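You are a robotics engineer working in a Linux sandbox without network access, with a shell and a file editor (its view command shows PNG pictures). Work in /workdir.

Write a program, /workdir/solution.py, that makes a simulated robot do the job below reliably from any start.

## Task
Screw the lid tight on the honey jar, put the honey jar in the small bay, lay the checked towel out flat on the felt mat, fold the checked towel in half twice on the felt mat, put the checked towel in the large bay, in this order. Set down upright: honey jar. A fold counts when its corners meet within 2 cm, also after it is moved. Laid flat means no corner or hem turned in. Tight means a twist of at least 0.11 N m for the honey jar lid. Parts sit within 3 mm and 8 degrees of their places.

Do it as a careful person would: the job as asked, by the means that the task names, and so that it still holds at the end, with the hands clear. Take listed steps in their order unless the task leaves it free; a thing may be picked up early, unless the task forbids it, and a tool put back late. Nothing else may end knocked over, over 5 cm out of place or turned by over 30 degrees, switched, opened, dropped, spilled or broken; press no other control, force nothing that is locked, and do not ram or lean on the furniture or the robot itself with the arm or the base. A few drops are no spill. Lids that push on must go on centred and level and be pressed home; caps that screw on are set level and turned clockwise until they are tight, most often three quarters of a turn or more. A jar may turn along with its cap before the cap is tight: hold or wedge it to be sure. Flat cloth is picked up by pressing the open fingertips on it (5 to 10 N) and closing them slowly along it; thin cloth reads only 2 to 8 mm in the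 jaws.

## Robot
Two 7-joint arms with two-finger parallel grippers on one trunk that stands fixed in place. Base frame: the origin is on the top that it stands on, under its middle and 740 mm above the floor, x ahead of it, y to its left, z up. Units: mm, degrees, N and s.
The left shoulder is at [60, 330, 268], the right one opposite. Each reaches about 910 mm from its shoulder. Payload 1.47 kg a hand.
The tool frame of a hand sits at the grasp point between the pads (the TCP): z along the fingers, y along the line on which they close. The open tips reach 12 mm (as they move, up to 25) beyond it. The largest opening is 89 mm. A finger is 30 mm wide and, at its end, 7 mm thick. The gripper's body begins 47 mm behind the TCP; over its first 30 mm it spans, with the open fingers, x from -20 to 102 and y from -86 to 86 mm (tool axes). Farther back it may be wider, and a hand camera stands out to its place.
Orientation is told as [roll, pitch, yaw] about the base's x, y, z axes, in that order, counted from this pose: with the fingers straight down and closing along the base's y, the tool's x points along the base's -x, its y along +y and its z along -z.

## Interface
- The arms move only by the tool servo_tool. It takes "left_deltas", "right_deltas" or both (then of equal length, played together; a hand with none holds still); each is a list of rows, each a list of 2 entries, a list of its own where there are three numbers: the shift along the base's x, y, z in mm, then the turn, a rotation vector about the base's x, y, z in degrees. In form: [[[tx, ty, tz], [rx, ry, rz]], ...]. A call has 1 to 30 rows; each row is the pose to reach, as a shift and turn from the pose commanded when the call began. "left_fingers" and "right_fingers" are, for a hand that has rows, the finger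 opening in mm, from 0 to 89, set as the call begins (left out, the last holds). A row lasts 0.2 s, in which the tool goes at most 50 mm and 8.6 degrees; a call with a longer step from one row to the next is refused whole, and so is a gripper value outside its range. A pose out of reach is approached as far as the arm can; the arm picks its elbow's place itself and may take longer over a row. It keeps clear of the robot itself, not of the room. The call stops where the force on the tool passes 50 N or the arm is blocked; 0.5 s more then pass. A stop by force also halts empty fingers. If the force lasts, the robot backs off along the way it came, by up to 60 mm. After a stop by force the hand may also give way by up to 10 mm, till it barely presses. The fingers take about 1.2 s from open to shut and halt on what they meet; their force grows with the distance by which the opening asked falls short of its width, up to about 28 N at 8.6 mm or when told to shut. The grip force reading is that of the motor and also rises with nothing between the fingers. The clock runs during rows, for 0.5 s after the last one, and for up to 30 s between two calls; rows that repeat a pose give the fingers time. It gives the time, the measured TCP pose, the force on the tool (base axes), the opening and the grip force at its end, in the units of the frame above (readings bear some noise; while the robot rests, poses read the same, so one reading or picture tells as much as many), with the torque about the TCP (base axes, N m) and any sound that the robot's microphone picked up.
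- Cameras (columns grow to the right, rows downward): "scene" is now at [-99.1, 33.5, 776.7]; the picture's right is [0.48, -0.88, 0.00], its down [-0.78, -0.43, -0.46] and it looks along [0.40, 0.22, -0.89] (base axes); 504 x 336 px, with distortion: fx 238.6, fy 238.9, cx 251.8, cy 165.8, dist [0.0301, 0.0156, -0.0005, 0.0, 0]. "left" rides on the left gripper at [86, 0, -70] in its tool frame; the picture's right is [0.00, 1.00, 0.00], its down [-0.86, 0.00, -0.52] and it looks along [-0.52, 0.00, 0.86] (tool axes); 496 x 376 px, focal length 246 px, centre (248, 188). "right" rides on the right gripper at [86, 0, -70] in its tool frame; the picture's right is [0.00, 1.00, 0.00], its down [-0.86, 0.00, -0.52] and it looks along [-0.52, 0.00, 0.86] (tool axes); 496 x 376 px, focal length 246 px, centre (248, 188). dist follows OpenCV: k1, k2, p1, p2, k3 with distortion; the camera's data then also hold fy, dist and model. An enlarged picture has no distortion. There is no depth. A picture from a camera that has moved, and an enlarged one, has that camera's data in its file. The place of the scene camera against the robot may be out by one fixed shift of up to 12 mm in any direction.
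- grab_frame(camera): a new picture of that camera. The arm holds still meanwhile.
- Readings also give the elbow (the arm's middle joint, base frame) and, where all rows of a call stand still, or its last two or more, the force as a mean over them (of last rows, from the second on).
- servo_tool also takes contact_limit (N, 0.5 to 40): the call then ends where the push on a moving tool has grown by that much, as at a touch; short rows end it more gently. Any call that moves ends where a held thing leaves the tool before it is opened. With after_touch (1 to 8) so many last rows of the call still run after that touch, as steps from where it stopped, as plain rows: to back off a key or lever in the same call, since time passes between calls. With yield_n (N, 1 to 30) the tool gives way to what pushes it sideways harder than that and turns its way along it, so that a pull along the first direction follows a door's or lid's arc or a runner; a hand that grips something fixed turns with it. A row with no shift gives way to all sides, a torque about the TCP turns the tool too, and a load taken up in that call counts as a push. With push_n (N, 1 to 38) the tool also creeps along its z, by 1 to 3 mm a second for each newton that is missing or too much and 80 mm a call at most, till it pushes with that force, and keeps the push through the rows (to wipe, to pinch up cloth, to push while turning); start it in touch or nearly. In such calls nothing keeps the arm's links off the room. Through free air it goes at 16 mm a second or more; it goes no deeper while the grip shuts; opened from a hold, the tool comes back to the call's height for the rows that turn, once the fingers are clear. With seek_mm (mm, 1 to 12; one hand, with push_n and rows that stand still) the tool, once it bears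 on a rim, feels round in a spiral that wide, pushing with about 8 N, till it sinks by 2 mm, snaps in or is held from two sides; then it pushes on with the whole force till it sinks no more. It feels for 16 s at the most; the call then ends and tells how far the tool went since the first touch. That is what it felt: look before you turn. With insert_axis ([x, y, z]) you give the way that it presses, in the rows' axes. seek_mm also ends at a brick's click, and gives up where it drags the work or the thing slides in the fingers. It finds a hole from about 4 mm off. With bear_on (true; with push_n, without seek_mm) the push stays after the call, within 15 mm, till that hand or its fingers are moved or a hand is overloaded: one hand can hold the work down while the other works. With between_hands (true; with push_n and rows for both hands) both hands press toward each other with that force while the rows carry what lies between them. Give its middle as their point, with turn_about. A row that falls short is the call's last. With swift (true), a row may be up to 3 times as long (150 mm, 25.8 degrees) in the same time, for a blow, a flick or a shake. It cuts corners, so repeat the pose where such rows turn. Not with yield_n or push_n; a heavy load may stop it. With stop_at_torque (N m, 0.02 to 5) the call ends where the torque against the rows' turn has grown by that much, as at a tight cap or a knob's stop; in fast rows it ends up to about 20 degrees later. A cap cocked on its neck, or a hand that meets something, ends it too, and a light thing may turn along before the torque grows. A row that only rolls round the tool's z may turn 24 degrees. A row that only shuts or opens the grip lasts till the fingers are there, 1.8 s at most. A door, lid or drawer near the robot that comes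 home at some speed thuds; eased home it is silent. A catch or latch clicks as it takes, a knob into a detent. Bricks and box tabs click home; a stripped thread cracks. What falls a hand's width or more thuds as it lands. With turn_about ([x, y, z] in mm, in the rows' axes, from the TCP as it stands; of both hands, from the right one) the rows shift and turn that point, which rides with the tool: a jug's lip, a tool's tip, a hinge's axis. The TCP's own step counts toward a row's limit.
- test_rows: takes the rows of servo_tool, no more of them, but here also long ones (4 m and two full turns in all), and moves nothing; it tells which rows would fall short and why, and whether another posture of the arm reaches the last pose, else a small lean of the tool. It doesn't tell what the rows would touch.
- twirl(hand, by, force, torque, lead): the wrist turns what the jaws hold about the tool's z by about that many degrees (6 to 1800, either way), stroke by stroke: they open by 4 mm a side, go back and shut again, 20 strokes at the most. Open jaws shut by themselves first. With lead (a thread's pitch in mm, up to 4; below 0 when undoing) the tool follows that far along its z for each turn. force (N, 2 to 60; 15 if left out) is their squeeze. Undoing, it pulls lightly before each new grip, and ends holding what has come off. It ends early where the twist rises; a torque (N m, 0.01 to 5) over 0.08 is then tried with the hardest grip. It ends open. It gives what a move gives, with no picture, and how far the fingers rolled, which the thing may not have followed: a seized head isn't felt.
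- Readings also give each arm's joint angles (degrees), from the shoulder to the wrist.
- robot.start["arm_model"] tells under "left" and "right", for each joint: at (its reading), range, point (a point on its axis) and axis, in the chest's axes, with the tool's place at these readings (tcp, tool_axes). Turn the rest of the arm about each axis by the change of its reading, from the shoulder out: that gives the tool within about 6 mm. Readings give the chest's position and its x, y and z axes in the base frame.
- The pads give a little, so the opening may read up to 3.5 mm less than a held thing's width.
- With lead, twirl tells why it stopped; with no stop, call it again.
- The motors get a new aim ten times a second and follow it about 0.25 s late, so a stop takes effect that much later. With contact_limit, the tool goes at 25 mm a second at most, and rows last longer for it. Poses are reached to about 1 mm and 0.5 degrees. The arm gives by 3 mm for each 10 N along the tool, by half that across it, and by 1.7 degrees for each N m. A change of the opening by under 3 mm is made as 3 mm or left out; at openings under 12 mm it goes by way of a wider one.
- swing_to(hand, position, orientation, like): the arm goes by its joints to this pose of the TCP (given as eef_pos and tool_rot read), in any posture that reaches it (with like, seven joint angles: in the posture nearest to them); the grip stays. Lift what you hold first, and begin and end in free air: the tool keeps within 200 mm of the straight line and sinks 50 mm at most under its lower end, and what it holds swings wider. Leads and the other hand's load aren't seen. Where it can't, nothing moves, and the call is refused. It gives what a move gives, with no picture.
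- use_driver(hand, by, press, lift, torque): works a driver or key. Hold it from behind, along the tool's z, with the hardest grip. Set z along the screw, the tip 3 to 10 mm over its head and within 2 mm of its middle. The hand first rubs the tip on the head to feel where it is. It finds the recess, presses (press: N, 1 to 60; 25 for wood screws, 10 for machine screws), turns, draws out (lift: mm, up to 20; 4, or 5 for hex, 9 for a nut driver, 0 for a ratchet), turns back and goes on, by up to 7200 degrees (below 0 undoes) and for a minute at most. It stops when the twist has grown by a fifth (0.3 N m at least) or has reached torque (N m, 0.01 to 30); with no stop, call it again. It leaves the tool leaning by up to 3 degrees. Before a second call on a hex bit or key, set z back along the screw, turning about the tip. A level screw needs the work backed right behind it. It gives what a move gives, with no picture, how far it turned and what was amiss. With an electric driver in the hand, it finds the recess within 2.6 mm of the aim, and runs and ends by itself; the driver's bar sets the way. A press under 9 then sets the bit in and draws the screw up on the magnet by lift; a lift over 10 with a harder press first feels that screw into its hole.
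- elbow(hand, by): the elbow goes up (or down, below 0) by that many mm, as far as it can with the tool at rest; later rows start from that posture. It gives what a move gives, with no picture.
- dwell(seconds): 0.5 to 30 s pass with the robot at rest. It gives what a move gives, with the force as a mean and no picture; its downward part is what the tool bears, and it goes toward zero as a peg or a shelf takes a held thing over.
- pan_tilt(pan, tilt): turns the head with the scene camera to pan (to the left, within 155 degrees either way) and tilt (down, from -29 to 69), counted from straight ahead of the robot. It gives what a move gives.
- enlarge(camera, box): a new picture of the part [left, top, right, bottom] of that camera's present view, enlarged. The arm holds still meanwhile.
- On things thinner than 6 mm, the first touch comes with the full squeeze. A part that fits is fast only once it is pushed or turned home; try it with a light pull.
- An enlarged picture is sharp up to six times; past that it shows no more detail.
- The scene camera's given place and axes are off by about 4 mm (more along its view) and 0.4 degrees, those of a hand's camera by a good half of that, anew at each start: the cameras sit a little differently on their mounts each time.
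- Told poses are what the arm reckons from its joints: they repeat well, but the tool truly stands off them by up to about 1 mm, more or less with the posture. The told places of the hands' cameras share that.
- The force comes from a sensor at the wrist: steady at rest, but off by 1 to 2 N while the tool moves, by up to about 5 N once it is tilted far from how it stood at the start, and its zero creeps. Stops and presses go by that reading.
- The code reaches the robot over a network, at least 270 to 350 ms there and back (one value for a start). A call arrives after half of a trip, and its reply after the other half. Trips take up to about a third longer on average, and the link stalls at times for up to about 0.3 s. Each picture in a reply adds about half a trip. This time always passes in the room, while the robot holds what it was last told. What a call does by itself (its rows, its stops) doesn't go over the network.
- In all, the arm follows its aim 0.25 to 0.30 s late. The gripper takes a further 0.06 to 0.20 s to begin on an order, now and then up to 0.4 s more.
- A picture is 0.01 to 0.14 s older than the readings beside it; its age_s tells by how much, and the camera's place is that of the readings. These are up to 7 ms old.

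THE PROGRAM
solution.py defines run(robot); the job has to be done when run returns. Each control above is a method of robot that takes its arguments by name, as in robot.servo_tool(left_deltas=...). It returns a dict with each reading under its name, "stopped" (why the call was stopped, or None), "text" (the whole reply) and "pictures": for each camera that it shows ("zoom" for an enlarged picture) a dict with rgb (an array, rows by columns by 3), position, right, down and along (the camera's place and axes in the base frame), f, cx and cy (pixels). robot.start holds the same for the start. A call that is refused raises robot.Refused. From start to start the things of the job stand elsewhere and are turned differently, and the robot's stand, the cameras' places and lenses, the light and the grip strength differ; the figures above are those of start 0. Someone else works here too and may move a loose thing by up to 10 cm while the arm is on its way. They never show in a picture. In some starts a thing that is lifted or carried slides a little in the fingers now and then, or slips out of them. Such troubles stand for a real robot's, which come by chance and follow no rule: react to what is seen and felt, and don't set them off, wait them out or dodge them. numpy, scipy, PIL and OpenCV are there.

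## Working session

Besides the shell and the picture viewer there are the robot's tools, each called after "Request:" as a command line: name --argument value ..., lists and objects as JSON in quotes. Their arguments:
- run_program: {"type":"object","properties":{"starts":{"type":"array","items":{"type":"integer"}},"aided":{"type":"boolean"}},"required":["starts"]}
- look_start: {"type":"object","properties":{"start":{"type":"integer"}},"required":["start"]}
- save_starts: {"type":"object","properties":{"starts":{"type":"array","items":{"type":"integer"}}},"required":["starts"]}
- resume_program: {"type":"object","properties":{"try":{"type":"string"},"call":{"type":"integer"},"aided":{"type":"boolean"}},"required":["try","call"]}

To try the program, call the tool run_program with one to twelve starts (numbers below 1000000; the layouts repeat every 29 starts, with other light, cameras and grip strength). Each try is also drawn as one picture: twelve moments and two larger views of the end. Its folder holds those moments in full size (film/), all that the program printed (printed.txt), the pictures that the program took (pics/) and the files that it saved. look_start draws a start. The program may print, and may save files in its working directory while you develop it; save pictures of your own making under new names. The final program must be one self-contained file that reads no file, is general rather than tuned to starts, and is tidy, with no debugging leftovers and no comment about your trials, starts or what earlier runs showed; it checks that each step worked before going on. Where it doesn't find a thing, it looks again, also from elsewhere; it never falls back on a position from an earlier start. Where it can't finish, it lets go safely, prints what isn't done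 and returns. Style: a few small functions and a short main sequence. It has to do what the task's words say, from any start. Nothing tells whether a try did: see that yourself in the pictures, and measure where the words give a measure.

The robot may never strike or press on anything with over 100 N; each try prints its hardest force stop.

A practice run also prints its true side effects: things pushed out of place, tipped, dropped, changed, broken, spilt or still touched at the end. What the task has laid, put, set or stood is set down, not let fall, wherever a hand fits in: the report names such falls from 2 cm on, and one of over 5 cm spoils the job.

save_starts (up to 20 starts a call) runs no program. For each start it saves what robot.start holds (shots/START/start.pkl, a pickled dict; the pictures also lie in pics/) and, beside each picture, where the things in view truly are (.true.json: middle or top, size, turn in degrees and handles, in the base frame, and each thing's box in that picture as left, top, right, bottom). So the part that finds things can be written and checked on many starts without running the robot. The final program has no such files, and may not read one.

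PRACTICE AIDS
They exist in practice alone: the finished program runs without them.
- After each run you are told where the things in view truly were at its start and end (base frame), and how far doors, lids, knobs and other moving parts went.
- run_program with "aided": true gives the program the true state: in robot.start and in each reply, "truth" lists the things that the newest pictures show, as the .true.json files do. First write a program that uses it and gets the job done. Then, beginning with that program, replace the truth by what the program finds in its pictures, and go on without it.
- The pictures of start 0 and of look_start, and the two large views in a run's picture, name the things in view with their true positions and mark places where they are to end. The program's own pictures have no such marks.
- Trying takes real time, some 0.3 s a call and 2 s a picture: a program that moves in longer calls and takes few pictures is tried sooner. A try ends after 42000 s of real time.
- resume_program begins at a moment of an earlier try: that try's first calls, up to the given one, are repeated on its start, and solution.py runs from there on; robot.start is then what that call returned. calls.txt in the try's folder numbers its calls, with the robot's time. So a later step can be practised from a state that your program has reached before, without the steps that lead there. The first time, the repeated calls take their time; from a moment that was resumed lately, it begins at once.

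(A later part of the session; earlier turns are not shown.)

```bash
cd /workdir; cat src/b_vision.py src/c_moves.py
```

```text
# ---------------------------------------------------------------- seeing

def colour_cast(rgb):
    """How much too warm the picture is, judged by its coolest parts: the table and the mat."""
    pixels = cv2.blur(np.float32(rgb), (5, 5))[::3, ::3]
    pixels = pixels[pixels[..., 1] > 60] + 8
    return np.percentile(np.log(pixels[:, 0] / pixels[:, 1]), 10) + 0.22 if len(pixels) else 0.0


def camera_shift(picture):
    """How far a hand's camera sits off its told place, in its own axes, judged by the open fingers."""
    corner, size, play, zoom, depth = np.array([100, 221]), np.array([63, 46]), 16, 4, 112
    shape = np.zeros(size[::-1] * zoom, np.float32)
    cv2.fillPoly(shape, [np.int32((FINGER_END_IN_VIEW - corner) * zoom)], -1)
    light = np.log(np.minimum(np.float32(picture["rgb"]).max(-1), 100) + 10)
    (left, top), (right, bottom) = corner - play, corner + size + play
    due = FINGER_END_IN_VIEW[1:3].mean(0) - [picture["cx"], picture["cy"]]
    seen = []
    for side in (light, light[:, ::-1]):
        match = cv2.matchTemplate(cv2.resize(side[top:bottom, left:right], None, fx=zoom, fy=zoom), shape, cv2.TM_CCOEFF_NORMED)
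        seen.append(due + np.array(cv2.minMaxLoc(match)[3]) / zoom - play)
    middle = np.array([seen[0][0] - seen[1][0], seen[0][1] + seen[1][1], 2 * picture["f"]]) / (seen[0][0] + seen[1][0])
    return (np.array([0, due[1], picture["f"]]) - due[0] * middle) * depth / picture["f"]


class View:
    """A picture redrawn as a map of one level: rows along x, columns along y."""

    def __init__(self, picture, centre, half, z, step=1.0):
        self.step, self.origin = step, np.asarray(centre[:2], float) - half
        self.z, self.camera = z, np.asarray(picture["position"])
        rows, columns = np.mgrid[:int(2 * half / step), :int(2 * half / step)]
        self.xy = self.origin + step * np.stack([rows, columns], -1)
        ray = np.dstack([self.xy, np.full(rows.shape, z)]) - picture["position"]
        depth = np.maximum(ray @ picture["along"], 1)
        u = np.float32(ray @ picture["right"] / depth * picture["f"] + picture["cx"] - 0.5)
        v = np.float32(ray @ picture["down"] / depth * picture["f"] + picture["cy"] - 0.5)
        clear = np.full(picture["rgb"].shape[:2], 255, np.uint8)
        for finger in picture["fingers"]:
            cv2.fillPoly(clear, [finger], 0)
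        self.seen = cv2.remap(clear, u, v, cv2.INTER_LINEAR) == 255
        self.rgb = cv2.remap(np.float32(picture["rgb"]), u, v, cv2.INTER_LINEAR, borderMode=cv2.BORDER_REPLICATE)
        logs = np.log(cv2.GaussianBlur(self.rgb, (0, 0), 1.0 / step) + 8)
        cast = colour_cast(picture["rgb"])
        self.red = logs[..., 0] - logs[..., 1] - cast
        self.blue = logs[..., 2] - logs[..., 1] + 0.6 * cast

    def outline(self, mask):
        """The points round the largest patch of the mask, or None."""
        contours, _ = cv2.findContours(np.uint8(mask), cv2.RETR_EXTERNAL, cv2.CHAIN_APPROX_NONE)
        if not contours:
            return None
        return self.origin + self.step * max(contours, key=cv2.contourArea)[:, 0, ::-1]

    def opened(self, mask, size):
        """The mask without what is narrower than the size."""
        brush = np.ones((round(size / self.step) | 1,) * 2, np.uint8)
        return cv2.morphologyEx(np.uint8(mask), cv2.MORPH_OPEN, brush) > 0

    def within(self, polygon):
        mask = np.zeros(self.seen.shape, np.uint8)
        cv2.fillConvexPoly(mask, np.int32(np.round((polygon - self.origin) / self.step))[:, ::-1], 1)
        return mask > 0

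    def sight(self, height):
        """Where the camera's lines of sight to the map pass that height."""
        return self.xy + (self.camera[:2] - self.xy) * (height - self.z) / (self.camera[2] - self.z)

    def behind(self, columns):
        """What is seen through upright columns, each given by its middle, radius, bottom and top."""
        mask = np.zeros(self.seen.shape, bool)
        for centre, size, bottom, top in columns:
            low, high = self.sight(bottom), self.sight(min(top, self.camera[2] - 1))
            share = ((centre - low) * (high - low)).sum(-1) / np.maximum(((high - low) ** 2).sum(-1), 1e-6)
            mask |= np.linalg.norm(low + np.clip(share, 0, 1)[..., None] * (high - low) - centre, axis=-1) < size
        return mask

    def mean_round(self, layer, size):
        brush = cv2.getStructuringElement(cv2.MORPH_ELLIPSE, (round(size / self.step) | 1,) * 2)
        return cv2.filter2D(np.float32(layer), -1, brush / brush.sum())


class Box:
    """A rectangle on the table, its first axis pointing away from the robot, its second to the left."""

    def __init__(self, points):
        corners = cv2.boxPoints(cv2.minAreaRect(np.float32(points))).astype(float)
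        ahead = max(np.roll(corners, 1, 0) - corners, key=lambda side: unit(side)[0])
        self.axes = np.array([unit(ahead), direction(heading(ahead) + 90)])
        self.centre = corners.mean(0)
        self.size = np.ptp(corners @ self.axes.T, axis=0)

    def at(self, ahead, left):
        return self.centre + np.array([ahead, left]) @ self.axes

    def corners(self):
        return [self.at(*self.size / 2 * [ahead, left]) for ahead in (1, -1) for left in (1, -1)]

    def local(self, points):
        return (np.asarray(points)[..., :2] - self.centre) @ self.axes.T

    def measures(self, size, slack):
        return np.abs(np.sort(self.size) - np.sort(size)).max() < slack


class Table:
    """Where the mat and the tray are, and how far ahead the table ends."""

    def __init__(self, mat, tray):
        self.mat, self.tray = mat, tray
        self.edge = mat.at(MAT_SIZE[0] / 2 + 30, 0)[0]
        self.brink = self.edge + 25


def lid_match(picture, near, half, z):
    """How well a gold circle of the lid's size shows at this height, and the middle of its top."""
    view = View(picture, near, half + 35, z, 0.5 if half < 150 else 1.0)
    smooth = cv2.GaussianBlur(view.rgb, (0, 0), 0.6 / view.step)
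    dx, dy = np.gradient(smooth, view.step, axis=(0, 1))
    edge = ((dx + 1j * dy) ** 2).sum(-1) / ((dx**2 + dy**2).sum(-1) + 60)
    span = np.arange(-30, 30.1, view.step)
    spoke = span[:, None] + 1j * span
    ring = np.exp(-0.5 * ((np.abs(spoke) - LID_WIDTH / 2) / 0.6) ** 2)
    ring = ring / ring.sum() * np.exp(2j * np.angle(spoke))
    roundness = cv2.filter2D(edge.real, -1, ring.real) + cv2.filter2D(edge.imag, -1, ring.imag)
    roundness *= view.mean_round((view.red > -0.1) & (view.red < 0.3), 40) > 0.75
    best = np.unravel_index(roundness.argmax(), roundness.shape)
    return roundness[best], np.append(view.xy[best], z)


def find_lid(picture, near, half, levels=(LID_HEIGHT, LID_ON_JAR)):
    """The middle of the lid's top, at the level where it shows best, or None."""
    score, top = max((lid_match(picture, near, half, z) for z in levels), key=lambda match: match[0] - match[1][2] / 900)
    return top if score > 0.62 else None


def find_jar(picture, near, half, lid=None):
    """Roughly the middle of the standing jar, open or closed, or None. A lid elsewhere is left out."""
    filled, crowded = [], []
    for z in (6, 22, 38, 54):
        view = View(picture, near, half + 60, z, 1.0 if half < 150 else 2.0)
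        warm = np.clip((view.red + 0.17) / 0.16, 0, 1) * (view.seen & ~view.behind(PEDESTALS + lid_column(lid)))
        filled.append(view.mean_round(warm * table_area(view), 48))
        crowded.append(view.mean_round(np.maximum(warm, ~view.seen), 110))
    score = np.min(filled, 0) * (np.mean(crowded, 0) < 0.55)
    best = np.unravel_index(score.argmax(), score.shape)
    summit = (score > score[best] - 0.08) & (np.linalg.norm(view.xy - view.xy[best], axis=-1) < 25)
    return view.xy[summit].mean(0) if score[best] > 0.6 else None


def lid_column(top):
    return [] if top is None else [(top[:2], LID_WIDTH / 2 + 7, top[2] - LID_HEIGHT - 4, top[2] + 4)]


def table_area(view, known=()):
    """Where the table and the mat lie, with all that is on them. Points known to be on the table count in."""
    bare = view.opened(view.seen & (view.red < -0.08) & (view.rgb[..., 1] > 50), 12)
    _, labels, stats, _ = cv2.connectedComponentsWithStats(np.uint8(bare))
    wide = bare & (stats[labels, cv2.CC_STAT_AREA] * view.step**2 > 4000)
    points = np.float32(np.vstack([view.xy[wide], *known]))
    return view.within(cv2.convexHull(points)[:, 0]) if len(points) else wide


def find_mat(picture):
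    view = View(picture, picture["position"], 750, MAT_TOP, 1.5)
    outline = view.outline(view.opened(view.seen & (view.red < -0.08) & (view.blue < -0.07), 10))
    mat = None if outline is None else Box(outline)
    return mat if mat and mat.measures(MAT_SIZE, 25) else None


def find_brink(picture, near):
    """How far ahead the table ends."""
    view = View(picture, near, 60, 0, 0.5)
    bare = view.opened(view.seen & (view.red < -0.08) & (view.rgb[..., 1] > 50), 5)
    return np.median([view.xy[column, 0, 0].max() + 1 for column in bare.T if column.any()] or near[0])


def find_tray(picture):
    """The tray's rim, with its first axis pointing to the end that has the small bay."""
    view = View(picture, picture["position"], 500, TRAY_HEIGHT)
    outline = view.outline(view.opened(view.seen & table_area(view) & (view.red > 0) & (view.blue < -0.2), 9))
    tray = None if outline is None else Box(outline)
    if not tray or not tray.measures(TRAY_SIZE, 14):
        return None
    if tray.size[1] > tray.size[0]:
        tray.axes = np.array([tray.axes[1], -tray.axes[0]])
    along, across = np.moveaxis(tray.local(view.xy), -1, 0)
    ridges = np.abs(np.dstack(np.gradient(cv2.GaussianBlur(view.rgb[..., 1], (0, 0), 2))) @ tray.axes[0])
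    ends = [ridges[(np.abs(along - end * TRAY_DIVIDER) < 20) & (np.abs(across) < 80)].mean() for end in (1, -1)]
    tray.axes *= np.sign(ends[0] - ends[1])
    return tray


def find_towel(picture, table, near, half, z=MAT_TOP):
    """The towel's outline on the table, or None."""
    view = View(picture, near, half, z, 1.0 if half < 250 else 1.5)
    cloth = view.seen & table_area(view, table.mat.corners()) & (view.red > -0.06) & ~view.behind(PEDESTALS)
    for height in (0, TRAY_HEIGHT / 2, TRAY_HEIGHT):
        cloth &= (np.abs(table.tray.local(view.sight(height))) > np.array(TRAY_SIZE) / 2 + 10).any(-1)
    _, labels = cv2.connectedComponents(np.uint8(view.opened(cloth, 3)))
    striped = np.bincount(labels[cloth & (view.red > 0.3)], minlength=labels.max() + 1) * view.step**2 > 150
    return view.outline(striped[labels] & (labels > 0))


def find_in_bay(picture, tray):
    """The outline of the cloth in the large bay, or None."""
    view = View(picture, tray.at(LARGE_BAY, 0), 220, TRAY_FLOOR + 4 * LAYER)
    along, across = np.moveaxis(tray.local(view.xy), -1, 0)
    inside = (np.abs(along - LARGE_BAY) < 152) & (np.abs(across) < TRAY_SIZE[1] / 2 - 4)
    outline = view.outline(view.opened(view.seen & inside & (view.blue > -0.22) & (view.red > -0.06), 5))
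    return outline if outline is not None and area(outline) > 4000 else None


def sides_from(outline, toward, start, end):
    """The outline's furthest point that way, and its stretches between these distances from it."""
    ring = np.roll(outline, -np.argmax(outline @ toward), axis=0)
    sides = []
    for way in (ring, ring[::-1]):
        gone = np.maximum.accumulate(np.linalg.norm(way - ring[0], axis=1))
        sides.append(way[(gone >= min(start, gone[-1] / 2)) & (gone <= end)])
    return ring[0], sides


def tip_of(outline, toward):
    """The outline's furthest point that way, and the directions of the two sides that leave it."""
    tip, sides = sides_from(outline, toward, 20, 60)
    return tip, [unit(side[-1] - tip) for side in sides]


def corner_of(outline, toward):
    """Where the two sides at the outline's furthest point that way meet, and how much cloth is missing there."""
    tip, sides = sides_from(outline, toward, 50, 110)
    normals = np.array([across(unit(side[-1] - side[0])) for side in sides])
    if abs(np.linalg.det(normals)) < 0.7:
        return tip, 100.0
    corner = np.linalg.solve(normals, [normal @ side.mean(0) for normal, side in zip(normals, sides)])
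    return corner, np.linalg.norm(outline - corner, axis=1).min()


def corner_near(outline, due, *normals):
    """Where the two sides meet that face these ways and are due to meet at this place, or None."""
    local, lines = (outline - due) @ np.transpose(normals), []
    for off, along in (local.T, local.T[::-1]):
        side = (np.abs(off) < 22) & (along < -30) & (along > -130)
        if side.sum() < 30:
            return None
        lines.append(np.polyfit(along[side], off[side], 1))
    (first, a), (second, b) = lines
    return due + (np.linalg.solve([[1, -first], [-second, 1]], [a, b]) - RIM) @ np.array(normals)


def upper_flap(picture, outline):
    """Of the two flaps of a towel laid down by its diagonal: the hand on the upper one's side, and its tip."""
    flaps = {hand: tip_of(outline, np.array([1, 0.5 * SIDE[hand]])) for hand in HANDS}
    left, right = flaps["left"][0], flaps["right"][0]
    shorter, longer = sorted((left, right), key=lambda tip: tip[0])
    between = outline[(outline[:, 1] < left[1]) & (outline[:, 1] > right[1]) & (outline[:, 0] > shorter[0] - 120)]
    notch = between[between[:, 0].argmin()] if len(between) else shorter
    if left[1] - right[1] < 80 or longer[0] - shorter[0] > 70 or shorter[0] - notch[0] < 15:
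        return ("left" if longer[1] > 0 else "right"), longer
    slope = np.dstack(np.gradient(View(picture, notch - [48, 0], 32, MAT_TOP).red))
    strength = np.linalg.norm(slope, axis=-1) + 1e-9
    # Where the flaps overlap, the stripes run along the hems of the upper one.
    agreement = lambda hand: sum((strength**2 * np.exp(-(slope @ side / strength / 0.2) ** 2)).sum() for side in flaps[hand][1])
    hand = max(HANDS, key=agreement)
    return hand, flaps[hand][0]


def area(outline):
    return cv2.contourArea(np.float32(outline))
# ---------------------------------------------------------------- getting about

CLEAR_HEIGHT = 140


def withdraw(rig, hand):
    """Draw the hand back along its fingers until it is above the things on the table."""
    pose = rig.pose(hand)
    back = -tool_axes(pose)[:, 2]
    if pose[2] < CLEAR_HEIGHT - 10:
        rig.go(hand, pose + np.append(back * (CLEAR_HEIGHT - pose[2]) / max(back[2], 0.7), [0, 0, 0]))


def travel(rig, hand, pose):
    """Bring the empty hand, wide open, to a pose above the table."""
    withdraw(rig, hand)
    gap = pose - rig.pose(hand)
    if np.linalg.norm(gap[:3]) < 200 and np.linalg.norm(gap[3:]) < 50:
        rig.go(hand, pose, fingers=OPEN)
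        return
    rig.swing(hand, pose)
    if rig.width(hand) < OPEN - 2:
        rig.grip([hand], OPEN)


def park(rig, hand):
    point = [340, 580 * SIDE[hand], 250]
    if np.linalg.norm(rig.pose(hand)[:3] - point) > 20:
        travel(rig, hand, reach(hand, point, bearing(hand, point) + 180))


def look(rig, hand, xy, z, yaw=None):
    travel(rig, hand, reach(hand, [*xy[:2], z], bearing(hand, xy) + 180 if yaw is None else yaw))
    return rig.picture(hand)


def search(rig, hand, name, finder, viewpoints):
    """Look from one viewpoint after another until the finder sees the thing."""
    for x, y, z, yaw in viewpoints:
        found = finder(look(rig, hand, (x, y), z, yaw))
        if found is not None:
            return found
    raise Trouble(f"the {name} was not found")


def lower(rig, hand, pose, force):
    """Go gently to the pose or to the first touch, and tell the height reached."""
    rig.go(hand, pose, contact_limit=force, may_stop=True)
    return rig.pose(hand)[2]


def survey(rig):
    """Find the mat and the tray."""
    park(rig, "right")
    mat = search(rig, "left", "felt mat", find_mat,
                 [(440, 160, 430, 180), (400, 60, 430, 180), (460, 260, 430, 180), (330, 0, 430, 130)])
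    return Table(mat, locate_tray(rig, mat.at(10, 425)))


def locate_tray(rig, near):
    shifts = [(120, 0, 400, 180), (160, -60, 430, 180), (60, 60, 400, 230), (100, -150, 430, 150)]
    return search(rig, "left", "tray", find_tray, np.add(shifts, [*near, 0, 0]))
```

```bash
cd /workdir; cat src/d_jar.py src/f_towel.py
```

```text
# ---------------------------------------------------------------- the jar

LID_LOOSE, LID_TIGHT = 67.0, 64.0
TWIST_WANTED = 0.15
JAR_VIEWPOINTS = [(420, -230, 330, 190), (400, -360, 330, 150), (330, -80, 330, 220), (430, 0, 330, 180)]


def locate(rig, hand, name, finder, near=None, turn=180):
    """Find the thing, and hover over it until it is seen right under the hand."""
    for first in range(6):
        if near is None:
            viewpoints = np.roll(JAR_VIEWPOINTS, -(first // 2), axis=0)
            near = search(rig, hand, name, lambda picture: finder(picture, (310, -200), 290), viewpoints)
        seen = finder(look(rig, hand, near, CLEAR_HEIGHT, bearing(hand, near) + turn), near, 110)
        if seen is not None and np.linalg.norm(seen[:2] - near[:2]) < 20:
            return seen
        near = seen
    raise Trouble(f"the {name} was not found from close by")


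def lid_on_jar(picture, near, half):
    return find_lid(picture, near, half, [LID_ON_JAR])


def holds_jar(rig, hand):
    return 44 < rig.width(hand) < 56


def check_holds(rig, hand, name):
    if not holds_jar(rig, hand):
        raise Trouble(f"the {name} is not in the {hand} hand")


def grasp(rig, hand, name, xy, top, tips):
    """Take a round thing from above, with the finger ends at the given height."""
    pose = reach(hand, [*xy[:2], tips + FINGER_REACH], rig.pose(hand)[5])
    rig.go(hand, tips_at(pose, xy[:2], top + 12), fingers=72)
    low = tips_at(pose, xy[:2], tips)
    if lower(rig, hand, low, 6) > low[2] + 4:
        raise Trouble(f"the fingers landed on something at the {name}")
    rig.grip([hand], 0)
    check_holds(rig, hand, name)
    rig.taken[hand] = rig.pose(hand)
    return rig.pose(hand)


def set_down(rig, hand, name, pose):
    """Lower the held thing to about this pose, and let go once it stands."""
    rig.go(hand, placed(pose, z=pose[2] + 18))
    check_holds(rig, hand, name)
    lower(rig, hand, placed(pose, z=pose[2] - 10), 2.5)
    open_up(rig, hand)


def open_up(rig, hand):
    rig.grip([hand], 70)
    rig.taken.pop(hand, None)
    withdraw(rig, hand)


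def clear_spots(mat):
    """Places beside the mat that suit both arms, the best first."""
    edge = mat.at(0, -MAT_SIZE[1] / 2)[1]
    return [np.array([x, min(edge - 45, -130) - y]) for y in (0, 70, 140) for x in (350, 385, 315)]


def make_room(rig, table, lid):
    """Find the open jar, and see that the hand can stand upright over it and get at the lid."""
    finder = lambda picture, near, half: find_jar(picture, near, half, lid)
    jar = locate(rig, "right", "jar", finder)
    if radius("right", jar) > 255 and np.linalg.norm(jar - lid[:2]) > 125:
        return jar
    spot = max(clear_spots(table.mat), key=lambda spot: min(np.linalg.norm(spot - lid[:2]), 140))
    start = grasp(rig, "right", "jar", jar, JAR_HEIGHT, 22)
    end = placed(start, start[:2] + spot - jar)
    rig.go("right", placed(start, z=start[2] + 25), rest=1)
    rig.go("right", placed(end, z=end[2] + 25), step=30)
    set_down(rig, "right", "jar", end)
    return spot


def aim_lid(rig, held, lid, jar):
    """Carry the lid to the jar, and tell where exactly the jar stands."""
    for _ in range(4):
        shift = np.append(jar - lid[:2] - 25 * tool_axes(held)[:2, 0], 130)
        rig.go("right", held + np.append(shift, [0, 0, 0]))
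        check_holds(rig, "right", "lid")
        seen = find_jar(rig.picture("right"), jar, 130, lid + shift)
        if seen is None:
            break
        if np.linalg.norm(seen - jar) < 20:
            return seen
        jar = seen
    raise Trouble("the jar was not where it had been")


def seat_lid(rig, seat):
    """Lower the lid on the neck and feel for the place where it sinks; tell whether it did."""
    rig.go("right", placed(seat, z=seat[2] + 18))
    if lower(rig, "right", placed(seat, z=seat[2] - 3), 2.5) > seat[2] + 0.5:
        rig.grip(["right"], 0, rows=3, push_n=6, seek_mm=5, insert_axis=[0, 0, -1])
    check_holds(rig, "right", "lid")
    return -7 < rig.pose("right")[2] - seat[2] < 0.7


def put_lid_on(rig, table):
    """Lay the lid on the jar, unless it is there already, and tell where the jar stands."""
    lid = locate(rig, "right", "lid", find_lid)
    if lid[2] == LID_ON_JAR:
        return lid[:2]
    jar = make_room(rig, table, lid)
    lid = locate(rig, "right", "lid", lambda *view: find_lid(*view, [LID_HEIGHT]), lid)
    held = grasp(rig, "right", "lid", lid, LID_HEIGHT, 1.5)
    rig.go("right", placed(held, held[:2] + 30 * direction(bearing("right", held)), held[2] + 100))
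    for _ in range(3):
        jar = aim_lid(rig, held, lid, jar)
        if seat_lid(rig, placed(held, held[:2] + jar - lid[:2], held[2] + LID_LOOSE - LID_HEIGHT)):
            open_up(rig, "right")
            return jar
        withdraw(rig, "right")
    raise Trouble("the lid did not sink on the neck")


def run_lid_down(rig, jar):
    """Turn the lid down its thread and lift the jar by it."""
    lid = locate(rig, "right", "lid on the jar", lid_on_jar, jar, turn=335)
    empty = rig.read("right", "force")[2]
    grasp(rig, "right", "lid", lid, LID_LOOSE, LID_LOOSE - LID_HEIGHT + 1)
    rig.grip(["right"], 0, rows=2, push_n=4)
    for _ in range(2):
        rig.call("servo_tool", right_deltas=[[[0, 0, 0], [0, 0, -14 * row]] for row in range(1, 11)], push_n=4)
    standing = rig.taken["right"] = rig.pose("right") * [1, 1, 1, 0, 0, 1]
    rig.go("right", placed(standing, z=standing[2] + 10), rest=3)
    if empty - rig.read("right", "force")[2] < 1.1:
        raise Trouble("the lid did not take the thread")
    return standing


def twist(rig):
    rig.grip(["right"], 0, rows=4)
    return rig.read("right", "ft_torque")[2]


def turn_lid_tight(rig):
    """Turn the lid of the jar that the left hand holds until the wrist feels enough twist."""
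    check_holds(rig, "left", "jar")
    slack = twist(rig)
    for _ in range(24):
        if rig.read("right", "joint angles")[6] > 152:
            rig.grip(["right"], 66)
            rig.go("right", rig.pose("right") + [0, 0, 0, 0, 0, 80])
            rig.grip(["right"], 0)
        rig.call("servo_tool", right_deltas=[[[0, 0, -0.03 * row], [0, 0, -3 * row]] for row in range(1, 7)],
                 stop_at_torque=0.13)
        if abs(twist(rig) - slack) > TWIST_WANTED:
            return
    raise Trouble("the lid did not get tight")


def close_jar(rig, table):
    """Screw the lid on with the right hand while the left holds the jar, and tell where it stands."""
    park(rig, "left")
    standing = run_lid_down(rig, put_lid_on(rig, table))
    spot = clear_spots(table.mat)[0]
    rig.go("right", placed(standing, z=105), placed(standing, spot, 105), placed(standing, spot, 205), step=30)
    check_holds(rig, "right", "jar")
    side = np.array([*spot, 150, -89.8, 0, 270])
    beside = placed(side, spot + [0, 120], 210)
    rig.swing("left", beside, like=[35, 10, 0, 145, 115, 79, 23])
    side[5] = beside[5] = yaw_along([0, 1], rig.pose("left")[5])
    try:
        rig.go("left", placed(side, spot + [0, 60]), side, fingers=80)
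        rig.grip(["left"], 0)
        turn_lid_tight(rig)
    finally:
        rig.grip(["left"], 80)
        rig.go("left", placed(side, spot + [0, 60]), beside)
    set_down(rig, "right", "jar", placed(rig.pose("right") * [1, 1, 1, 0, 0, 1], z=standing[2]))
    return spot


def stow_jar(rig, table, jar):
    """Stand the closed jar in the small bay."""
    park(rig, "right")
    tray = table.tray = locate_tray(rig, table.tray.centre)
    bay = tray.at(SMALL_BAY, 0)
    lid = locate(rig, "left", "jar", lid_on_jar, jar)
    start = grasp(rig, "left", "jar", lid, LID_TIGHT, 24)
    end = np.array([*bay, start[2] + TRAY_FLOOR, *start[3:5], yaw_along(tray.axes[0], 180)])
    height = start[2] + 95
    rig.go("left", placed(start, z=height), rest=1)
    rig.go("left", placed(end, [400, (lid[1] + bay[1]) / 2], height), placed(end, z=height), step=35, rest=1)
    rig.go("left", placed(end, z=end[2] + TRAY_HEIGHT + 5))
    if lower(rig, "left", placed(end, z=end[2] + 18), 3) > end[2] + 22:
        raise Trouble("the jar met something above the bay")
    set_down(rig, "left", "jar", end)
    if lid_match(look(rig, "left", bay, CLEAR_HEIGHT + 20, end[5]), bay, 20, LID_TIGHT + TRAY_FLOOR)[0] < 0.45:
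        raise Trouble("the jar is not seen standing in the small bay")
# ---------------------------------------------------------------- spreading the towel

DIAGONAL_SPAN, LONG_EDGE_SPAN, SLIDE_FORCE = 455, 350, 9


def towel_place(table):
    """The middle of the flat towel's near edge: far out and to the right, clear of the left arm's foot."""
    ahead, left = table.mat.at(MAT_SIZE[0] / 2 - TOWEL_SIZE[0] - 10, (TOWEL_SIZE[1] - MAT_SIZE[1]) / 2 + 10)
    return np.array([max(ahead, 108), left])


def take_heap(rig, table):
    """Pinch the towel where it juts out most, or on its top if it is in layers there, and tell with which hand."""
    outline = see_towel(rig, table)
    middle, box = outline.mean(0), Box(outline)
    hand = "left" if middle[1] > -60 else "right"
    park(rig, OTHER[hand])
    handy = np.array([radius(hand, point) > 250 and point[0] < table.edge - 15 for point in outline])
    point = outline[np.argmax(np.linalg.norm(outline - middle, axis=1) * handy)]
    if area(outline) < 0.85 * box.size.prod():
        pinch_tip(rig, hand, table, point, unit(point - middle), across(direction(bearing(hand, point))))
        if rig.width(hand) < 5:
            return hand
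        release(rig, [hand])
    low = pinching(hand, 0.55 * point + 0.45 * middle, box.axes[1])
    if not pinch(rig, hand, placed(low, z=low[2] + 8), 60):
        raise Trouble("the towel could not be pinched")
    return hand


def take_tail(rig, hand, table):
    """Let the towel hang from one hand, draw it out along the table, and pinch its tail with the other."""
    side, top = SIDE[hand], np.array([LANE, -150 * SIDE[hand], 560])
    for short in (0, 230):
        turn = bearing(hand, top) + 180 + 45 * side - rig.pose(hand)[5]
        carry(rig, {hand: [[LANE, tips(rig, hand)[1] * 0.5, 330], top]}, turn, rest=4)
        carry(rig, {hand: [[LANE, (230 - 0.8 * short) * side, 270 - short / 3], [LANE, (490 - short) * side, 150 - short / 3]]})
        try:
            return pinch_tip(rig, OTHER[hand], table, np.array([LANE, 70.0 * side]), -side * LEFTWARD, LEFTWARD)
        except Trouble:
            park(rig, OTHER[hand])
    raise Trouble("the towel's tail could not be taken")


def leave_to(rig, hand):
    """Let the towel that both hands hold hang from this one alone."""
    if tips(rig, hand)[2] < 100:
        x, y, _ = between_tips(rig)
        carry_edge(rig, [[(x + LANE + 40) / 2, y / 2, 200], [LANE + 40, 0, 320]], max(span_of(rig) - 12, 200))
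    release(rig, [OTHER[hand]])
    park(rig, OTHER[hand])


def hold_diagonal(rig, table, hand):
    """End with two opposite corners in the hands: the tail of a freely hanging cloth is a corner."""
    for _ in range(4):
        take_tail(rig, hand, table)
        if span_of(rig) > 330 and hang_between(rig, [LANE + 40, 0, 320], DIAGONAL_SPAN + 15) > DIAGONAL_SPAN:
            return
        hand = OTHER[hand]
        leave_to(rig, hand)
    raise Trouble("the towel did not come untangled")


def hold_long_edge(rig, table):
    """Lay the towel down by its diagonal, so that both other corners show; tell which hand swapped to the upper one."""
    span, line = span_of(rig), table.edge - 250
    carry_edge(rig, [[line + 300, 0, 320], [line + 300, 0, 130]], span)
    carry_edge(rig, [[line + 60, 0, 70], [line - 20, 0, 40]], span, step=30)
    picture = rig.overview()
    outline = find_towel(picture, table, (line + 150, 0), 180)
    if outline is None:
        raise Trouble("the towel's flaps were not seen")
    hand, tip = upper_flap(picture, outline)
    drop_end(rig, hand)
    pinch_tip(rig, hand, table, tip, np.array([1, 0.4 * SIDE[hand]]), unit(tip - tips(rig, OTHER[hand])[:2]))
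    return hand


def lay_outward(rig, table):
    """Draw the towel out over the table until the held edge hangs over the far side; let go if it has unfolded."""
    y = towel_place(table)[1]
    span = hang_between(rig, [LANE, y, 310], TOWEL_SIZE[1] - 10) - 4
    if span < LONG_EDGE_SPAN:
        return False
    carry_edge(rig, [[215, y, 300]], span, rest=2)
    carry_edge(rig, [[345, y, 180], [table.edge + 45, y, 40]], span, step=30)
    outline = find_towel(rig.overview(), table, (table.edge - 150, y), 200)
    trails = [table.edge - np.min(outline[np.abs(outline[:, 1] - y - aside) < 10, 0], initial=table.edge)
              for aside in (-110, 0, 110)] if outline is not None else [0]
    print("trails", trails)
    if np.mean(trails) < 190 or min(trails) < 140:
        return False
    release(rig, HANDS)
    return True


def see_near_corners(rig, table, ahead):
    """The corners of the towel's near edge, or None unless that edge lies out flat."""
    corners, missing = {}, []
    for hand in HANDS:
        near, toward = [ahead, towel_place(table)[1] + SIDE[hand] * TOWEL_SIZE[1] / 2], SIDE[hand] * LEFTWARD - AHEAD
        corners[hand], gap = corner_of(see_tip(rig, hand, table, np.array(near), toward), toward)
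        missing.append(gap)
    print("near", corners, missing)
    return corners, max(missing) < 8 and abs(np.linalg.norm(corners["left"] - corners["right"]) - TOWEL_SIZE[1] - 8) < 17


def draw_in(rig, table, corners):
    """Press on the near corners and slide the towel in over the table's edge, which combs out the far ones."""
    goals = {}
    for hand in HANDS:
        goal = towel_place(table) + SIDE[hand] * (TOWEL_SIZE[1] / 2 + 3) * LEFTWARD
        goals[hand] = pinching(hand, goal + [30, -SIDE[hand] * 36], LEFTWARD)
        press(rig, hand, goals[hand] + [*(corners[hand] - goal), 0, 0, 0, 0], 30, 6)
    for share in (0, 1 / 4, 1 / 3, 1 / 2, 1):
        ways = {}
        for hand in HANDS:
            pose, spare = rig.pose(hand), rig.read(hand, "force")[2] - SLIDE_FORCE
            ways[hand] = [placed(pose + share * (goals[hand] - pose), z=pose[2] + np.clip(0.2 * spare, -1.5, 1.5))]
        rig.move(ways, step=12)
    rise(rig, HANDS, 45)


def see_corners(rig, table):
    """The towel's corners by (far or near, left or right), and those of them at which it does not lie flat."""
    outline = see_towel(rig, table)
    found = {key: corner_of(outline, np.array(key)) for key in ((1, 1), (1, -1), (-1, -1), (-1, 1))}
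    corners = {key: corner for key, (corner, _) in found.items()}
    points = np.array(list(corners.values()))
    sides = np.linalg.norm(points - np.roll(points, 1, 0), axis=1) - np.tile(TOWEL_SIZE, 2)
    print("flat", round(area(outline) / np.prod(TOWEL_SIZE), 3), sides, np.array([gap for _, gap in found.values()]))
    if area(outline) < np.prod(TOWEL_SIZE) or sides.min() < -9 or sides.max() > 28:
        return corners, list(corners)
    behind_arm = lambda corner: radius("left", corner) < 85
    return corners, [key for key, (corner, gap) in found.items() if gap > 9 + 10 * behind_arm(corner)]


def stroke_corner(rig, hand, corner):
    """Sweep the shut fingers out over a far corner that is turned in, and press it flat."""
    outward = unit([1, SIDE[hand]])
    start, end = (pinching(hand, corner - inset * outward, outward) + [0, 0, 2, 0, 0, 0] for inset in (55, 9))
    travel(rig, hand, placed(start, z=CLEAR_HEIGHT))
    rig.go(hand, placed(start, z=start[2] + 20), fingers=0, rest=2)
    rig.go(hand, start, end, step=10)
    rig.grip([hand], 0, rows=3, push_n=PINCH_FORCE)
    rise(rig, [hand], 45)


def smooth_out(rig, table):
    """Flatten the far corners if need be; tell where the corners are and whether the towel lies flat."""
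    corners, faults = see_corners(rig, table)
    for _ in range(2):
        if not faults or min(faults)[0] < 0:
            break
        for hand in [hand for hand in HANDS if (1, SIDE[hand]) in faults]:
            stroke_corner(rig, hand, corners[1, SIDE[hand]])
        corners, faults = see_corners(rig, table)
    return corners, not faults


def spread(rig, table):
    """Lay the towel out flat on the mat, and tell where its corners are."""
    hand = take_heap(rig, table)
    for _ in range(4):
        hold_diagonal(rig, table, hand)
        hand = hold_long_edge(rig, table)
        for relaid in range(4):
            if not lay_outward(rig, table):
                break
            edge, smooth = see_near_corners(rig, table, table.edge - 215)
            ahead = -1
            if smooth:
                draw_in(rig, table, edge)
                corners, flat = smooth_out(rig, table)
                if flat:
                    return corners
                edge, ahead = {side: corners[1, SIDE[side]] for side in HANDS}, 1
            for side in HANDS:
                pinch_tip(rig, side, table, edge[side], np.array([0.6 * ahead, SIDE[side]]), LEFTWARD)
        leave_to(rig, hand)
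    raise Trouble("the towel does not lie flat")
```

```bash
cd /workdir; cat tmp/pic.py; cat tmp/f3.py; cat tmp/lg.sh; N=40 python3 tmp/f3.py 068 33 39 41 31
```

```text
import json,cv2,numpy as np,sys
sys.path.insert(0,'/workdir')
import dev
M=dev.load()
def pic(f):
    j=json.load(open(f.replace('.png','.json')));p={k:(np.array(v) if isinstance(v,list) else v) for k,v in j.items()}
    p['rgb']=cv2.imread(f)[...,::-1].copy()
    p['fingers']=[] if 'zoom' in f or 'scene' in f else [M.FINGER_IN_VIEW,M.FINGER_IN_VIEW*[-1,1]+[496,0]]
    return p
def box(c,size):return M.Box([np.array(c[:2])+np.array(size)/2*[a,b] for a in(1,-1) for b in(1,-1)])
def table(p):
    c=np.array(p['truth']['felt mat']['top'][:2]);return M.Table(box(c,M.MAT_SIZE),box(c+[10,425],M.TRAY_SIZE))
import glob,os,functools
@functools.lru_cache(None)
def _shift(d,hand):
    A=[]
    for f in sorted(glob.glob(d+f'/*_{hand}.png')):
        p=pic(f)
        if p['state'][hand+'_gripper_width']>87.5:A.append(M.camera_shift(p))
        if len(A)==3:break
    return np.median(A,0) if A else np.zeros(3)
def cpic(f):
    p=pic(f);hand=f[:-4].split('_')[-1]
    if hand in('left','right') and not p.get('calibrated'):p['position']=p['position']+_shift(os.path.dirname(f),hand)@np.array([p['right'],p['down'],p['along']])
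    return p
def find(pattern,who):
    return [f.replace('.json','.png') for f in sorted(glob.glob(pattern)) if who(json.load(open(f)).get('who',['','']))]
import os,sys,re,json,numpy as np,glob
run=sys.argv[1];only=sys.argv[2:]
def calls_of(d):
    calls=[];C=None;top=''
    for l in open(d+'/log.txt'):
        if l.startswith('#'):calls.append(dict(h=l,C=C,w={},notes=[],top=top))
        elif '* checked towel' in l:C=calls[-1]['C']=np.array(json.loads(l.split('checked towel')[1].split(' open')[0]));top=calls[-1]['top']=l.split('top=')[1].strip()
        elif re.match(r' +[lr] \[',l):calls[-1]['w'][l.split()[0]]=(re.search(r'w=([\d.]+)',l)[1],np.array(re.search(r'\[([^]]*)\]',l)[1].split(),float).round().astype(int).tolist())
        elif l.startswith('>>>') and calls:calls[-1]['notes'].append(l[4:].strip()[:70])
        elif l.startswith('      ! stopped'):calls[-1]['notes'].append(l.strip()[:50])
    return calls
if __name__=='__main__':
  for d in sorted(glob.glob(f'/workdir/runs/{run}_start*')):
    if only and d.split('start')[-1] not in only:continue
    calls=calls_of(d)
    i=[k for k,c in enumerate(calls) if 'release<fold_lengthwise' in c['h']]
    if not i:continue
    C0=calls[i[0]]['C'];order=sorted(range(4),key=lambda k:(-(C0[k,1]>C0[:,1].mean()).astype(int),-C0[k,2]))
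    print('==',d.split('start')[-1],[l for l in open(d+'/log.txt') if 'VARIANT' in l][0][12:].strip())
    last=None
    for c in calls[i[0]-1:i[0]+int(os.environ.get('N',34))]:
        X=c['C'][order].tolist()
        if X!=last or c['notes']:print(c['h'].split()[0],c['h'].split()[4][:9],str(X).replace(' ',''),c['top'],str(c['w']).replace(' ','').replace("'",''),*c['notes'])
        last=X
#!/bin/bash
# lg.sh run start from to : compact log
awk -v a=$3 -v b=$4 '/^#/{n=substr($1,2)+0} n>=a&&n<=b' /workdir/runs/$1_start$2/log.txt | grep -v "bay\|felt mat\|gift tray\|candle" | sed -E 's/ el\[[^]]*\]//; s/ T\[[^]]*\]//; s/ r=[0-9]+//; s/servo_tool //; s/checked towel //; s/; the commanded.*//; s/_fingers//g; s/, /,/g' | tr -s ' ' | tr '\n' ' ' | sed 's/#/\n#/g'; echo
== 31 {'slack': 60, 'spare': 2, 'flip': 122, 'gap': 14, 'pace': 8, 'mid': 55, 'low': 0, 'wipe': 0, 'raise': 46, 'openings': [36, 46, 56]}
#119 carry<dra [[546,304,9],[541,302,6],[387,-122,6],[384,-121,4]] 24 {l:(2.7,[408,344,33]),r:(2.7,[253,-59,33])}
#120 release<f [[546,304,9],[541,302,7],[387,-122,6],[384,-121,4]] 17 {l:(24.2,[408,344,33]),r:(24.2,[253,-59,33])}
#125 clamp_cor [[546,304,8],[544,302,7],[387,-122,6],[384,-121,4]] 14 {l:(2.3,[548,305,8])} corners [549.2 302.3] 2.3 [ 1.4  0.  24.5]
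#126 take_plea [[546,304,8],[544,303,7],[387,-122,6],[384,-121,4]] 14 {r:(24.2,[412,343,106])}
#130 nip<pinch [[545,305,8],[543,303,7],[387,-119,6],[384,-119,4]] 27 {r:(2.7,[417,346,32])}
#131 rise<nip [[546,305,8],[543,303,7],[387,-119,6],[384,-119,4]] 34 {r:(2.3,[417,343,37])} pleat 2.3 [ 3.3 -0.5 -0.5]
#132 carry_end [[439,32,114],[437,33,113],[387,-119,6],[384,-119,4]] 114 {l:(2.3,[440,32,117]),r:(2.3,[308,61,124])}
#133 fold_acro [[439,32,114],[437,33,113],[387,-119,6],[384,-119,4]] 114 {} corner [ 385.7 -123.1] [ 382.1 -124.1]
#134 carry_end [[393,-80,37],[391,-79,36],[387,-120,6],[384,-119,4]] 37 {l:(2.3,[394,-81,40]),r:(2.3,[261,-63,44])}
#135 slip_off< [[397,-80,39],[395,-79,38],[388,-120,6],[384,-119,4]] 39 {r:(21.4,[261,-62,44])}
#140 fold_acro [[382,-115,35],[380,-114,37],[387,-120,6],[384,-119,4]] 37 {l:(2.3,[382,-118,38])}
#141 fold_acro [[382,-115,35],[380,-114,36],[387,-120,6],[384,-119,4]] 37 {}
#142 slip_off< [[387,-113,34],[381,-112,37],[387,-120,5],[384,-119,4]] 38 {l:(13.3,[382,-118,37])}
#143 slip_off< [[394,-82,39],[389,-79,38],[388,-120,5],[384,-119,4]] 39 {l:(13.7,[424,-134,38])}
#149 look<sear [[394,-82,39],[389,-79,38],[388,-120,5],[384,-119,4]] 39 {} packet on the mat [338.7 -21.5] [177.  216.7] 0.9085791570789813
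#151 look<see_ [[394,-82,39],[389,-79,38],[388,-120,5],[384,-119,4]] 39 {} side [array([291.4, 103. ]), array([454.9,  47.5])]
#156 press<pin [[395,-80,37],[390,-76,37],[388,-120,5],[384,-119,4]] 37 {r:(35.9,[301,89,33])}
#157 press<pin [[394,-80,38],[390,-77,37],[388,-120,5],[384,-119,4]] 38 {r:(36.7,[302,90,32])}
#158 nip<pinch [[395,-70,30],[390,-67,28],[387,-119,6],[384,-119,4]] 30 {r:(3.9,[302,90,32])}
== 33 {'slack': 60, 'spare': 8, 'flip': 122, 'gap': 14, 'pace': 8, 'mid': 55, 'low': 0, 'wipe': 12, 'raise': 58, 'openings': [36, 46, 56]}
#113 carry<dra [[598,339,0],[598,339,-4],[438,-85,5],[435,-87,4]] 23 {l:(3.2,[458,377,32]),r:(2.9,[304,-22,32])}
#114 release<f [[598,339,0],[598,339,-5],[438,-85,5],[435,-87,4]] 20 {l:(24.0,[458,378,32]),r:(23.7,[304,-22,32])}
#119 clamp_cor [[599,337,8],[600,337,7],[438,-85,5],[435,-87,4]] 14 {l:(2.4,[598,338,8])} corners [599.2 336.1] 2.4 [ 1.1  0.  24.5]
#120 take_plea [[599,337,8],[600,337,7],[438,-85,5],[436,-86,4]] 14 {r:(23.7,[460,372,108])}
#124 nip<pinch [[598,338,8],[599,338,7],[438,-78,6],[436,-81,4]] 21 {r:(2.4,[468,373,32])}
#125 rise<nip [[598,338,8],[599,338,7],[438,-78,6],[436,-81,4]] 26 {r:(2.4,[467,372,39])} pleat 2.4 [ 4.3 -2.4  0.2]
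#126 carry_end [[492,71,114],[493,72,116],[438,-78,6],[436,-81,4]] 117 {l:(2.4,[491,72,116]),r:(2.4,[363,104,124])}
#127 fold_acro [[492,71,114],[493,72,116],[438,-78,6],[436,-81,4]] 117 {} corner [436.9 -85.8] [434.5 -80.7]
#128 carry_end [[450,-32,39],[451,-31,40],[437,-79,6],[436,-81,4]] 42 {l:(2.4,[449,-31,40]),r:(2.4,[319,-9,44])}
#129 slip_off< [[454,-32,40],[455,-31,42],[438,-79,6],[436,-81,4]] 43 {r:(21.6,[320,-10,44])}
#131 fold_acro [[454,-32,40],[455,-31,41],[438,-79,6],[436,-81,4]] 44 {r:(21.6,[300,-330,170])}
#132 travel<pa [[454,-33,40],[455,-31,42],[438,-79,6],[436,-81,4]] 44 {r:(21.6,[340,-580,250])}
#133 travel<pa [[454,-32,40],[455,-31,42],[438,-79,6],[436,-81,4]] 44 {r:(88.8,[340,-580,249])}
#134 fold_acro [[439,-68,36],[438,-70,39],[438,-79,6],[436,-81,4]] 49 {l:(2.4,[437,-69,38])}
#135 fold_acro [[439,-68,35],[438,-70,39],[438,-79,6],[436,-81,4]] 49 {}
#136 slip_off< [[439,-74,33],[439,-68,42],[438,-79,6],[436,-81,4]] 49 {l:(13.6,[437,-69,37])}
#137 slip_off< [[447,-86,4],[444,-81,10],[437,-79,6],[435,-81,4]] 42 {l:(13.6,[479,-85,37])}
#141 fold_acro [[447,-86,4],[444,-80,10],[438,-79,6],[435,-81,4]] 36 {l:(0.0,[446,6,36])}
#142 fold_acro [[443,-93,4],[419,-117,4],[437,-79,5],[435,-81,4]] 41 {l:(0.0,[418,-70,36])}
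#143 rise<fold [[443,-93,4],[420,-117,4],[437,-79,5],[435,-81,4]] 41 {l:(0.0,[418,-69,81])}
#147 look<sear [[443,-93,4],[420,-117,4],[437,-79,5],[435,-81,4]] 41 {} packet on the mat [388.4  12.4] [178.  259.8] 0.8828177746964282
#149 look<see_ [[443,-93,4],[420,-117,4],[437,-79,5],[435,-81,4]] 41 {} side [array([353.1, 153.4]), array([513.6, 100.9])]
== 39 {'slack': 60, 'spare': 8, 'flip': 122, 'gap': 14, 'pace': 25, 'mid': 70, 'low': 0, 'wipe': 0, 'raise': 46, 'openings': [36, 46, 56]}
#121 carry<dra [[548,303,1],[543,301,-1],[384,-123,13],[384,-123,4]] 23 {l:(2.9,[407,343,32]),r:(2.9,[252,-60,32])}
#122 release<f [[548,303,-1],[543,301,-1],[384,-123,13],[384,-123,4]] 20 {l:(23.7,[406,343,32]),r:(24.0,[252,-60,32])}
#123 rise<rele [[548,303,0],[543,301,-1],[384,-123,13],[384,-123,4]] 16 {l:(23.7,[406,343,77]),r:(24.0,[252,-60,78])}
#127 clamp_cor [[548,302,8],[543,300,7],[384,-123,13],[384,-123,4]] 14 {l:(2.6,[547,304,8])} corners [548.2 301.9] 2.6 [ 1.8  0.  24.5]
#128 take_plea [[548,302,8],[543,300,7],[384,-122,13],[384,-123,4]] 14 {r:(24.0,[411,343,106])}
#132 nip<pinch [[547,303,8],[542,301,7],[383,-117,13],[384,-119,4]] 24 {r:(3.5,[418,345,32])}
#133 rise<nip [[547,303,8],[542,301,7],[383,-117,13],[384,-119,4]] 30 {r:(3.2,[417,343,38])} pleat 3.2 [ 4.1 -2.  -0.5]
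#134 carry_end [[439,27,116],[436,29,114],[383,-117,13],[384,-119,4]] 116 {l:(2.6,[438,28,118]),r:(2.9,[310,64,123])}
#135 fold_acro [[438,27,116],[436,28,114],[383,-117,13],[384,-119,4]] 116 {} corner [ 384.8 -123.9] [ 381.7 -118.6]
#136 carry_end [[394,-79,41],[391,-77,39],[384,-117,13],[384,-119,4]] 45 {l:(2.6,[393,-78,43]),r:(2.9,[263,-51,44])}
#137 slip_off< [[397,-78,42],[394,-77,41],[384,-117,13],[384,-119,4]] 43 {r:(22.1,[265,-50,45])}
#140 travel<pa [[397,-79,42],[394,-77,41],[384,-117,13],[384,-119,4]] 55 {r:(22.1,[340,-580,251])}
#141 travel<pa [[397,-78,42],[394,-77,41],[384,-117,13],[384,-119,4]] 55 {r:(89.0,[340,-580,250])}
#142 fold_acro [[384,-105,36],[381,-104,36],[384,-117,13],[384,-119,4]] 55 {l:(2.6,[382,-106,38])}
#144 slip_off< [[384,-110,39],[378,-106,41],[384,-117,13],[384,-119,4]] 53 {l:(13.4,[381,-106,38])}
#145 slip_off< [[385,-144,4],[386,-134,7],[385,-119,6],[384,-119,4]] 33 {l:(13.4,[423,-122,38])}
#151 look<sear [[385,-144,4],[386,-134,7],[385,-119,6],[384,-119,4]] 33 {} packet on the mat [336.1 -24.2] [178.  260.7] 0.8793776930885268
#153 look<see_ [[385,-144,4],[386,-134,7],[385,-119,6],[384,-119,4]] 33 {} side [array([297.8, 119.8]), array([459.8,  65.8])]
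#160 nip<pinch [[380,-144,4],[382,-134,7],[384,-119,6],[383,-119,4]] 35 {r:(4.5,[310,106,34])}
== 41 {'slack': 60, 'spare': 2, 'flip': 122, 'gap': 14, 'pace': 8, 'mid': 70, 'low': 16, 'wipe': 0, 'raise': 58, 'openings': [36, 46, 56]}
#167 carry<dra [[539,296,20],[546,305,-1],[384,-125,5],[384,-120,4]] 25 {l:(2.8,[406,346,33]),r:(2.8,[250,-63,33])}
#173 clamp_cor [[545,299,8],[546,304,8],[384,-125,5],[384,-120,4]] 13 {l:(2.5,[547,305,8])} corners [547.5 303. ] 2.5 [ 1.1  0.  24.5]
#178 nip<pinch [[544,300,7],[545,304,8],[384,-123,6],[384,-119,4]] 23 {r:(11.2,[415,346,32])}
#179 rise<nip [[544,300,7],[545,304,8],[384,-123,6],[384,-119,4]] 29 {r:(10.5,[414,343,39])} pleat 10.5 [ 4.3 -1.  -0.1]
#180 carry_end [[435,20,95],[435,21,101],[384,-123,6],[384,-119,4]] 101 {l:(2.5,[435,21,102]),r:(10.5,[306,60,107])}
#181 fold_acro [[435,20,94],[435,21,101],[384,-123,6],[384,-119,4]] 101 {} corner [ 382.5 -127. ] [ 380.1 -122.2]
#182 carry_end [[390,-89,36],[389,-87,43],[384,-124,5],[384,-120,4]] 44 {l:(2.5,[390,-87,43]),r:(10.5,[258,-58,44])}
#183 slip_off< [[393,-88,37],[393,-86,44],[384,-124,5],[384,-120,4]] 44 {r:(22.5,[259,-58,43])}
#188 fold_acro [[383,-111,32],[380,-116,38],[384,-124,5],[384,-120,4]] 42 {l:(2.5,[380,-116,37])}
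#190 slip_off< [[386,-114,27],[386,-117,35],[384,-124,5],[384,-120,4]] 42 {l:(13.5,[380,-116,37])}
#191 slip_off< [[390,-121,4],[390,-121,25],[384,-124,5],[384,-120,4]] 42 {l:(13.5,[422,-132,37])}
#197 look<sear [[390,-121,4],[390,-121,25],[384,-124,5],[384,-120,4]] 42 {} packet on the mat [331.  -30.2] [175.6 260. ] 0.8421968384024872
#199 look<see_ [[390,-121,4],[390,-121,25],[384,-124,5],[384,-120,4]] 42 {} side [array([300.2, 116.9]), array([451.7,  50.9])]
#204 press<pin [[390,-121,4],[391,-121,24],[384,-124,5],[384,-120,4]] 42 {r:(36.5,[309,103,33])}
#205 press<pin [[390,-121,4],[391,-121,25],[384,-124,5],[384,-120,4]] 42 {r:(36.8,[309,103,33])}
#206 nip<pinch [[390,-122,6],[386,-124,17],[381,-124,5],[382,-119,4]] 39 {r:(4.5,[310,105,33])} TROUBLE late
```

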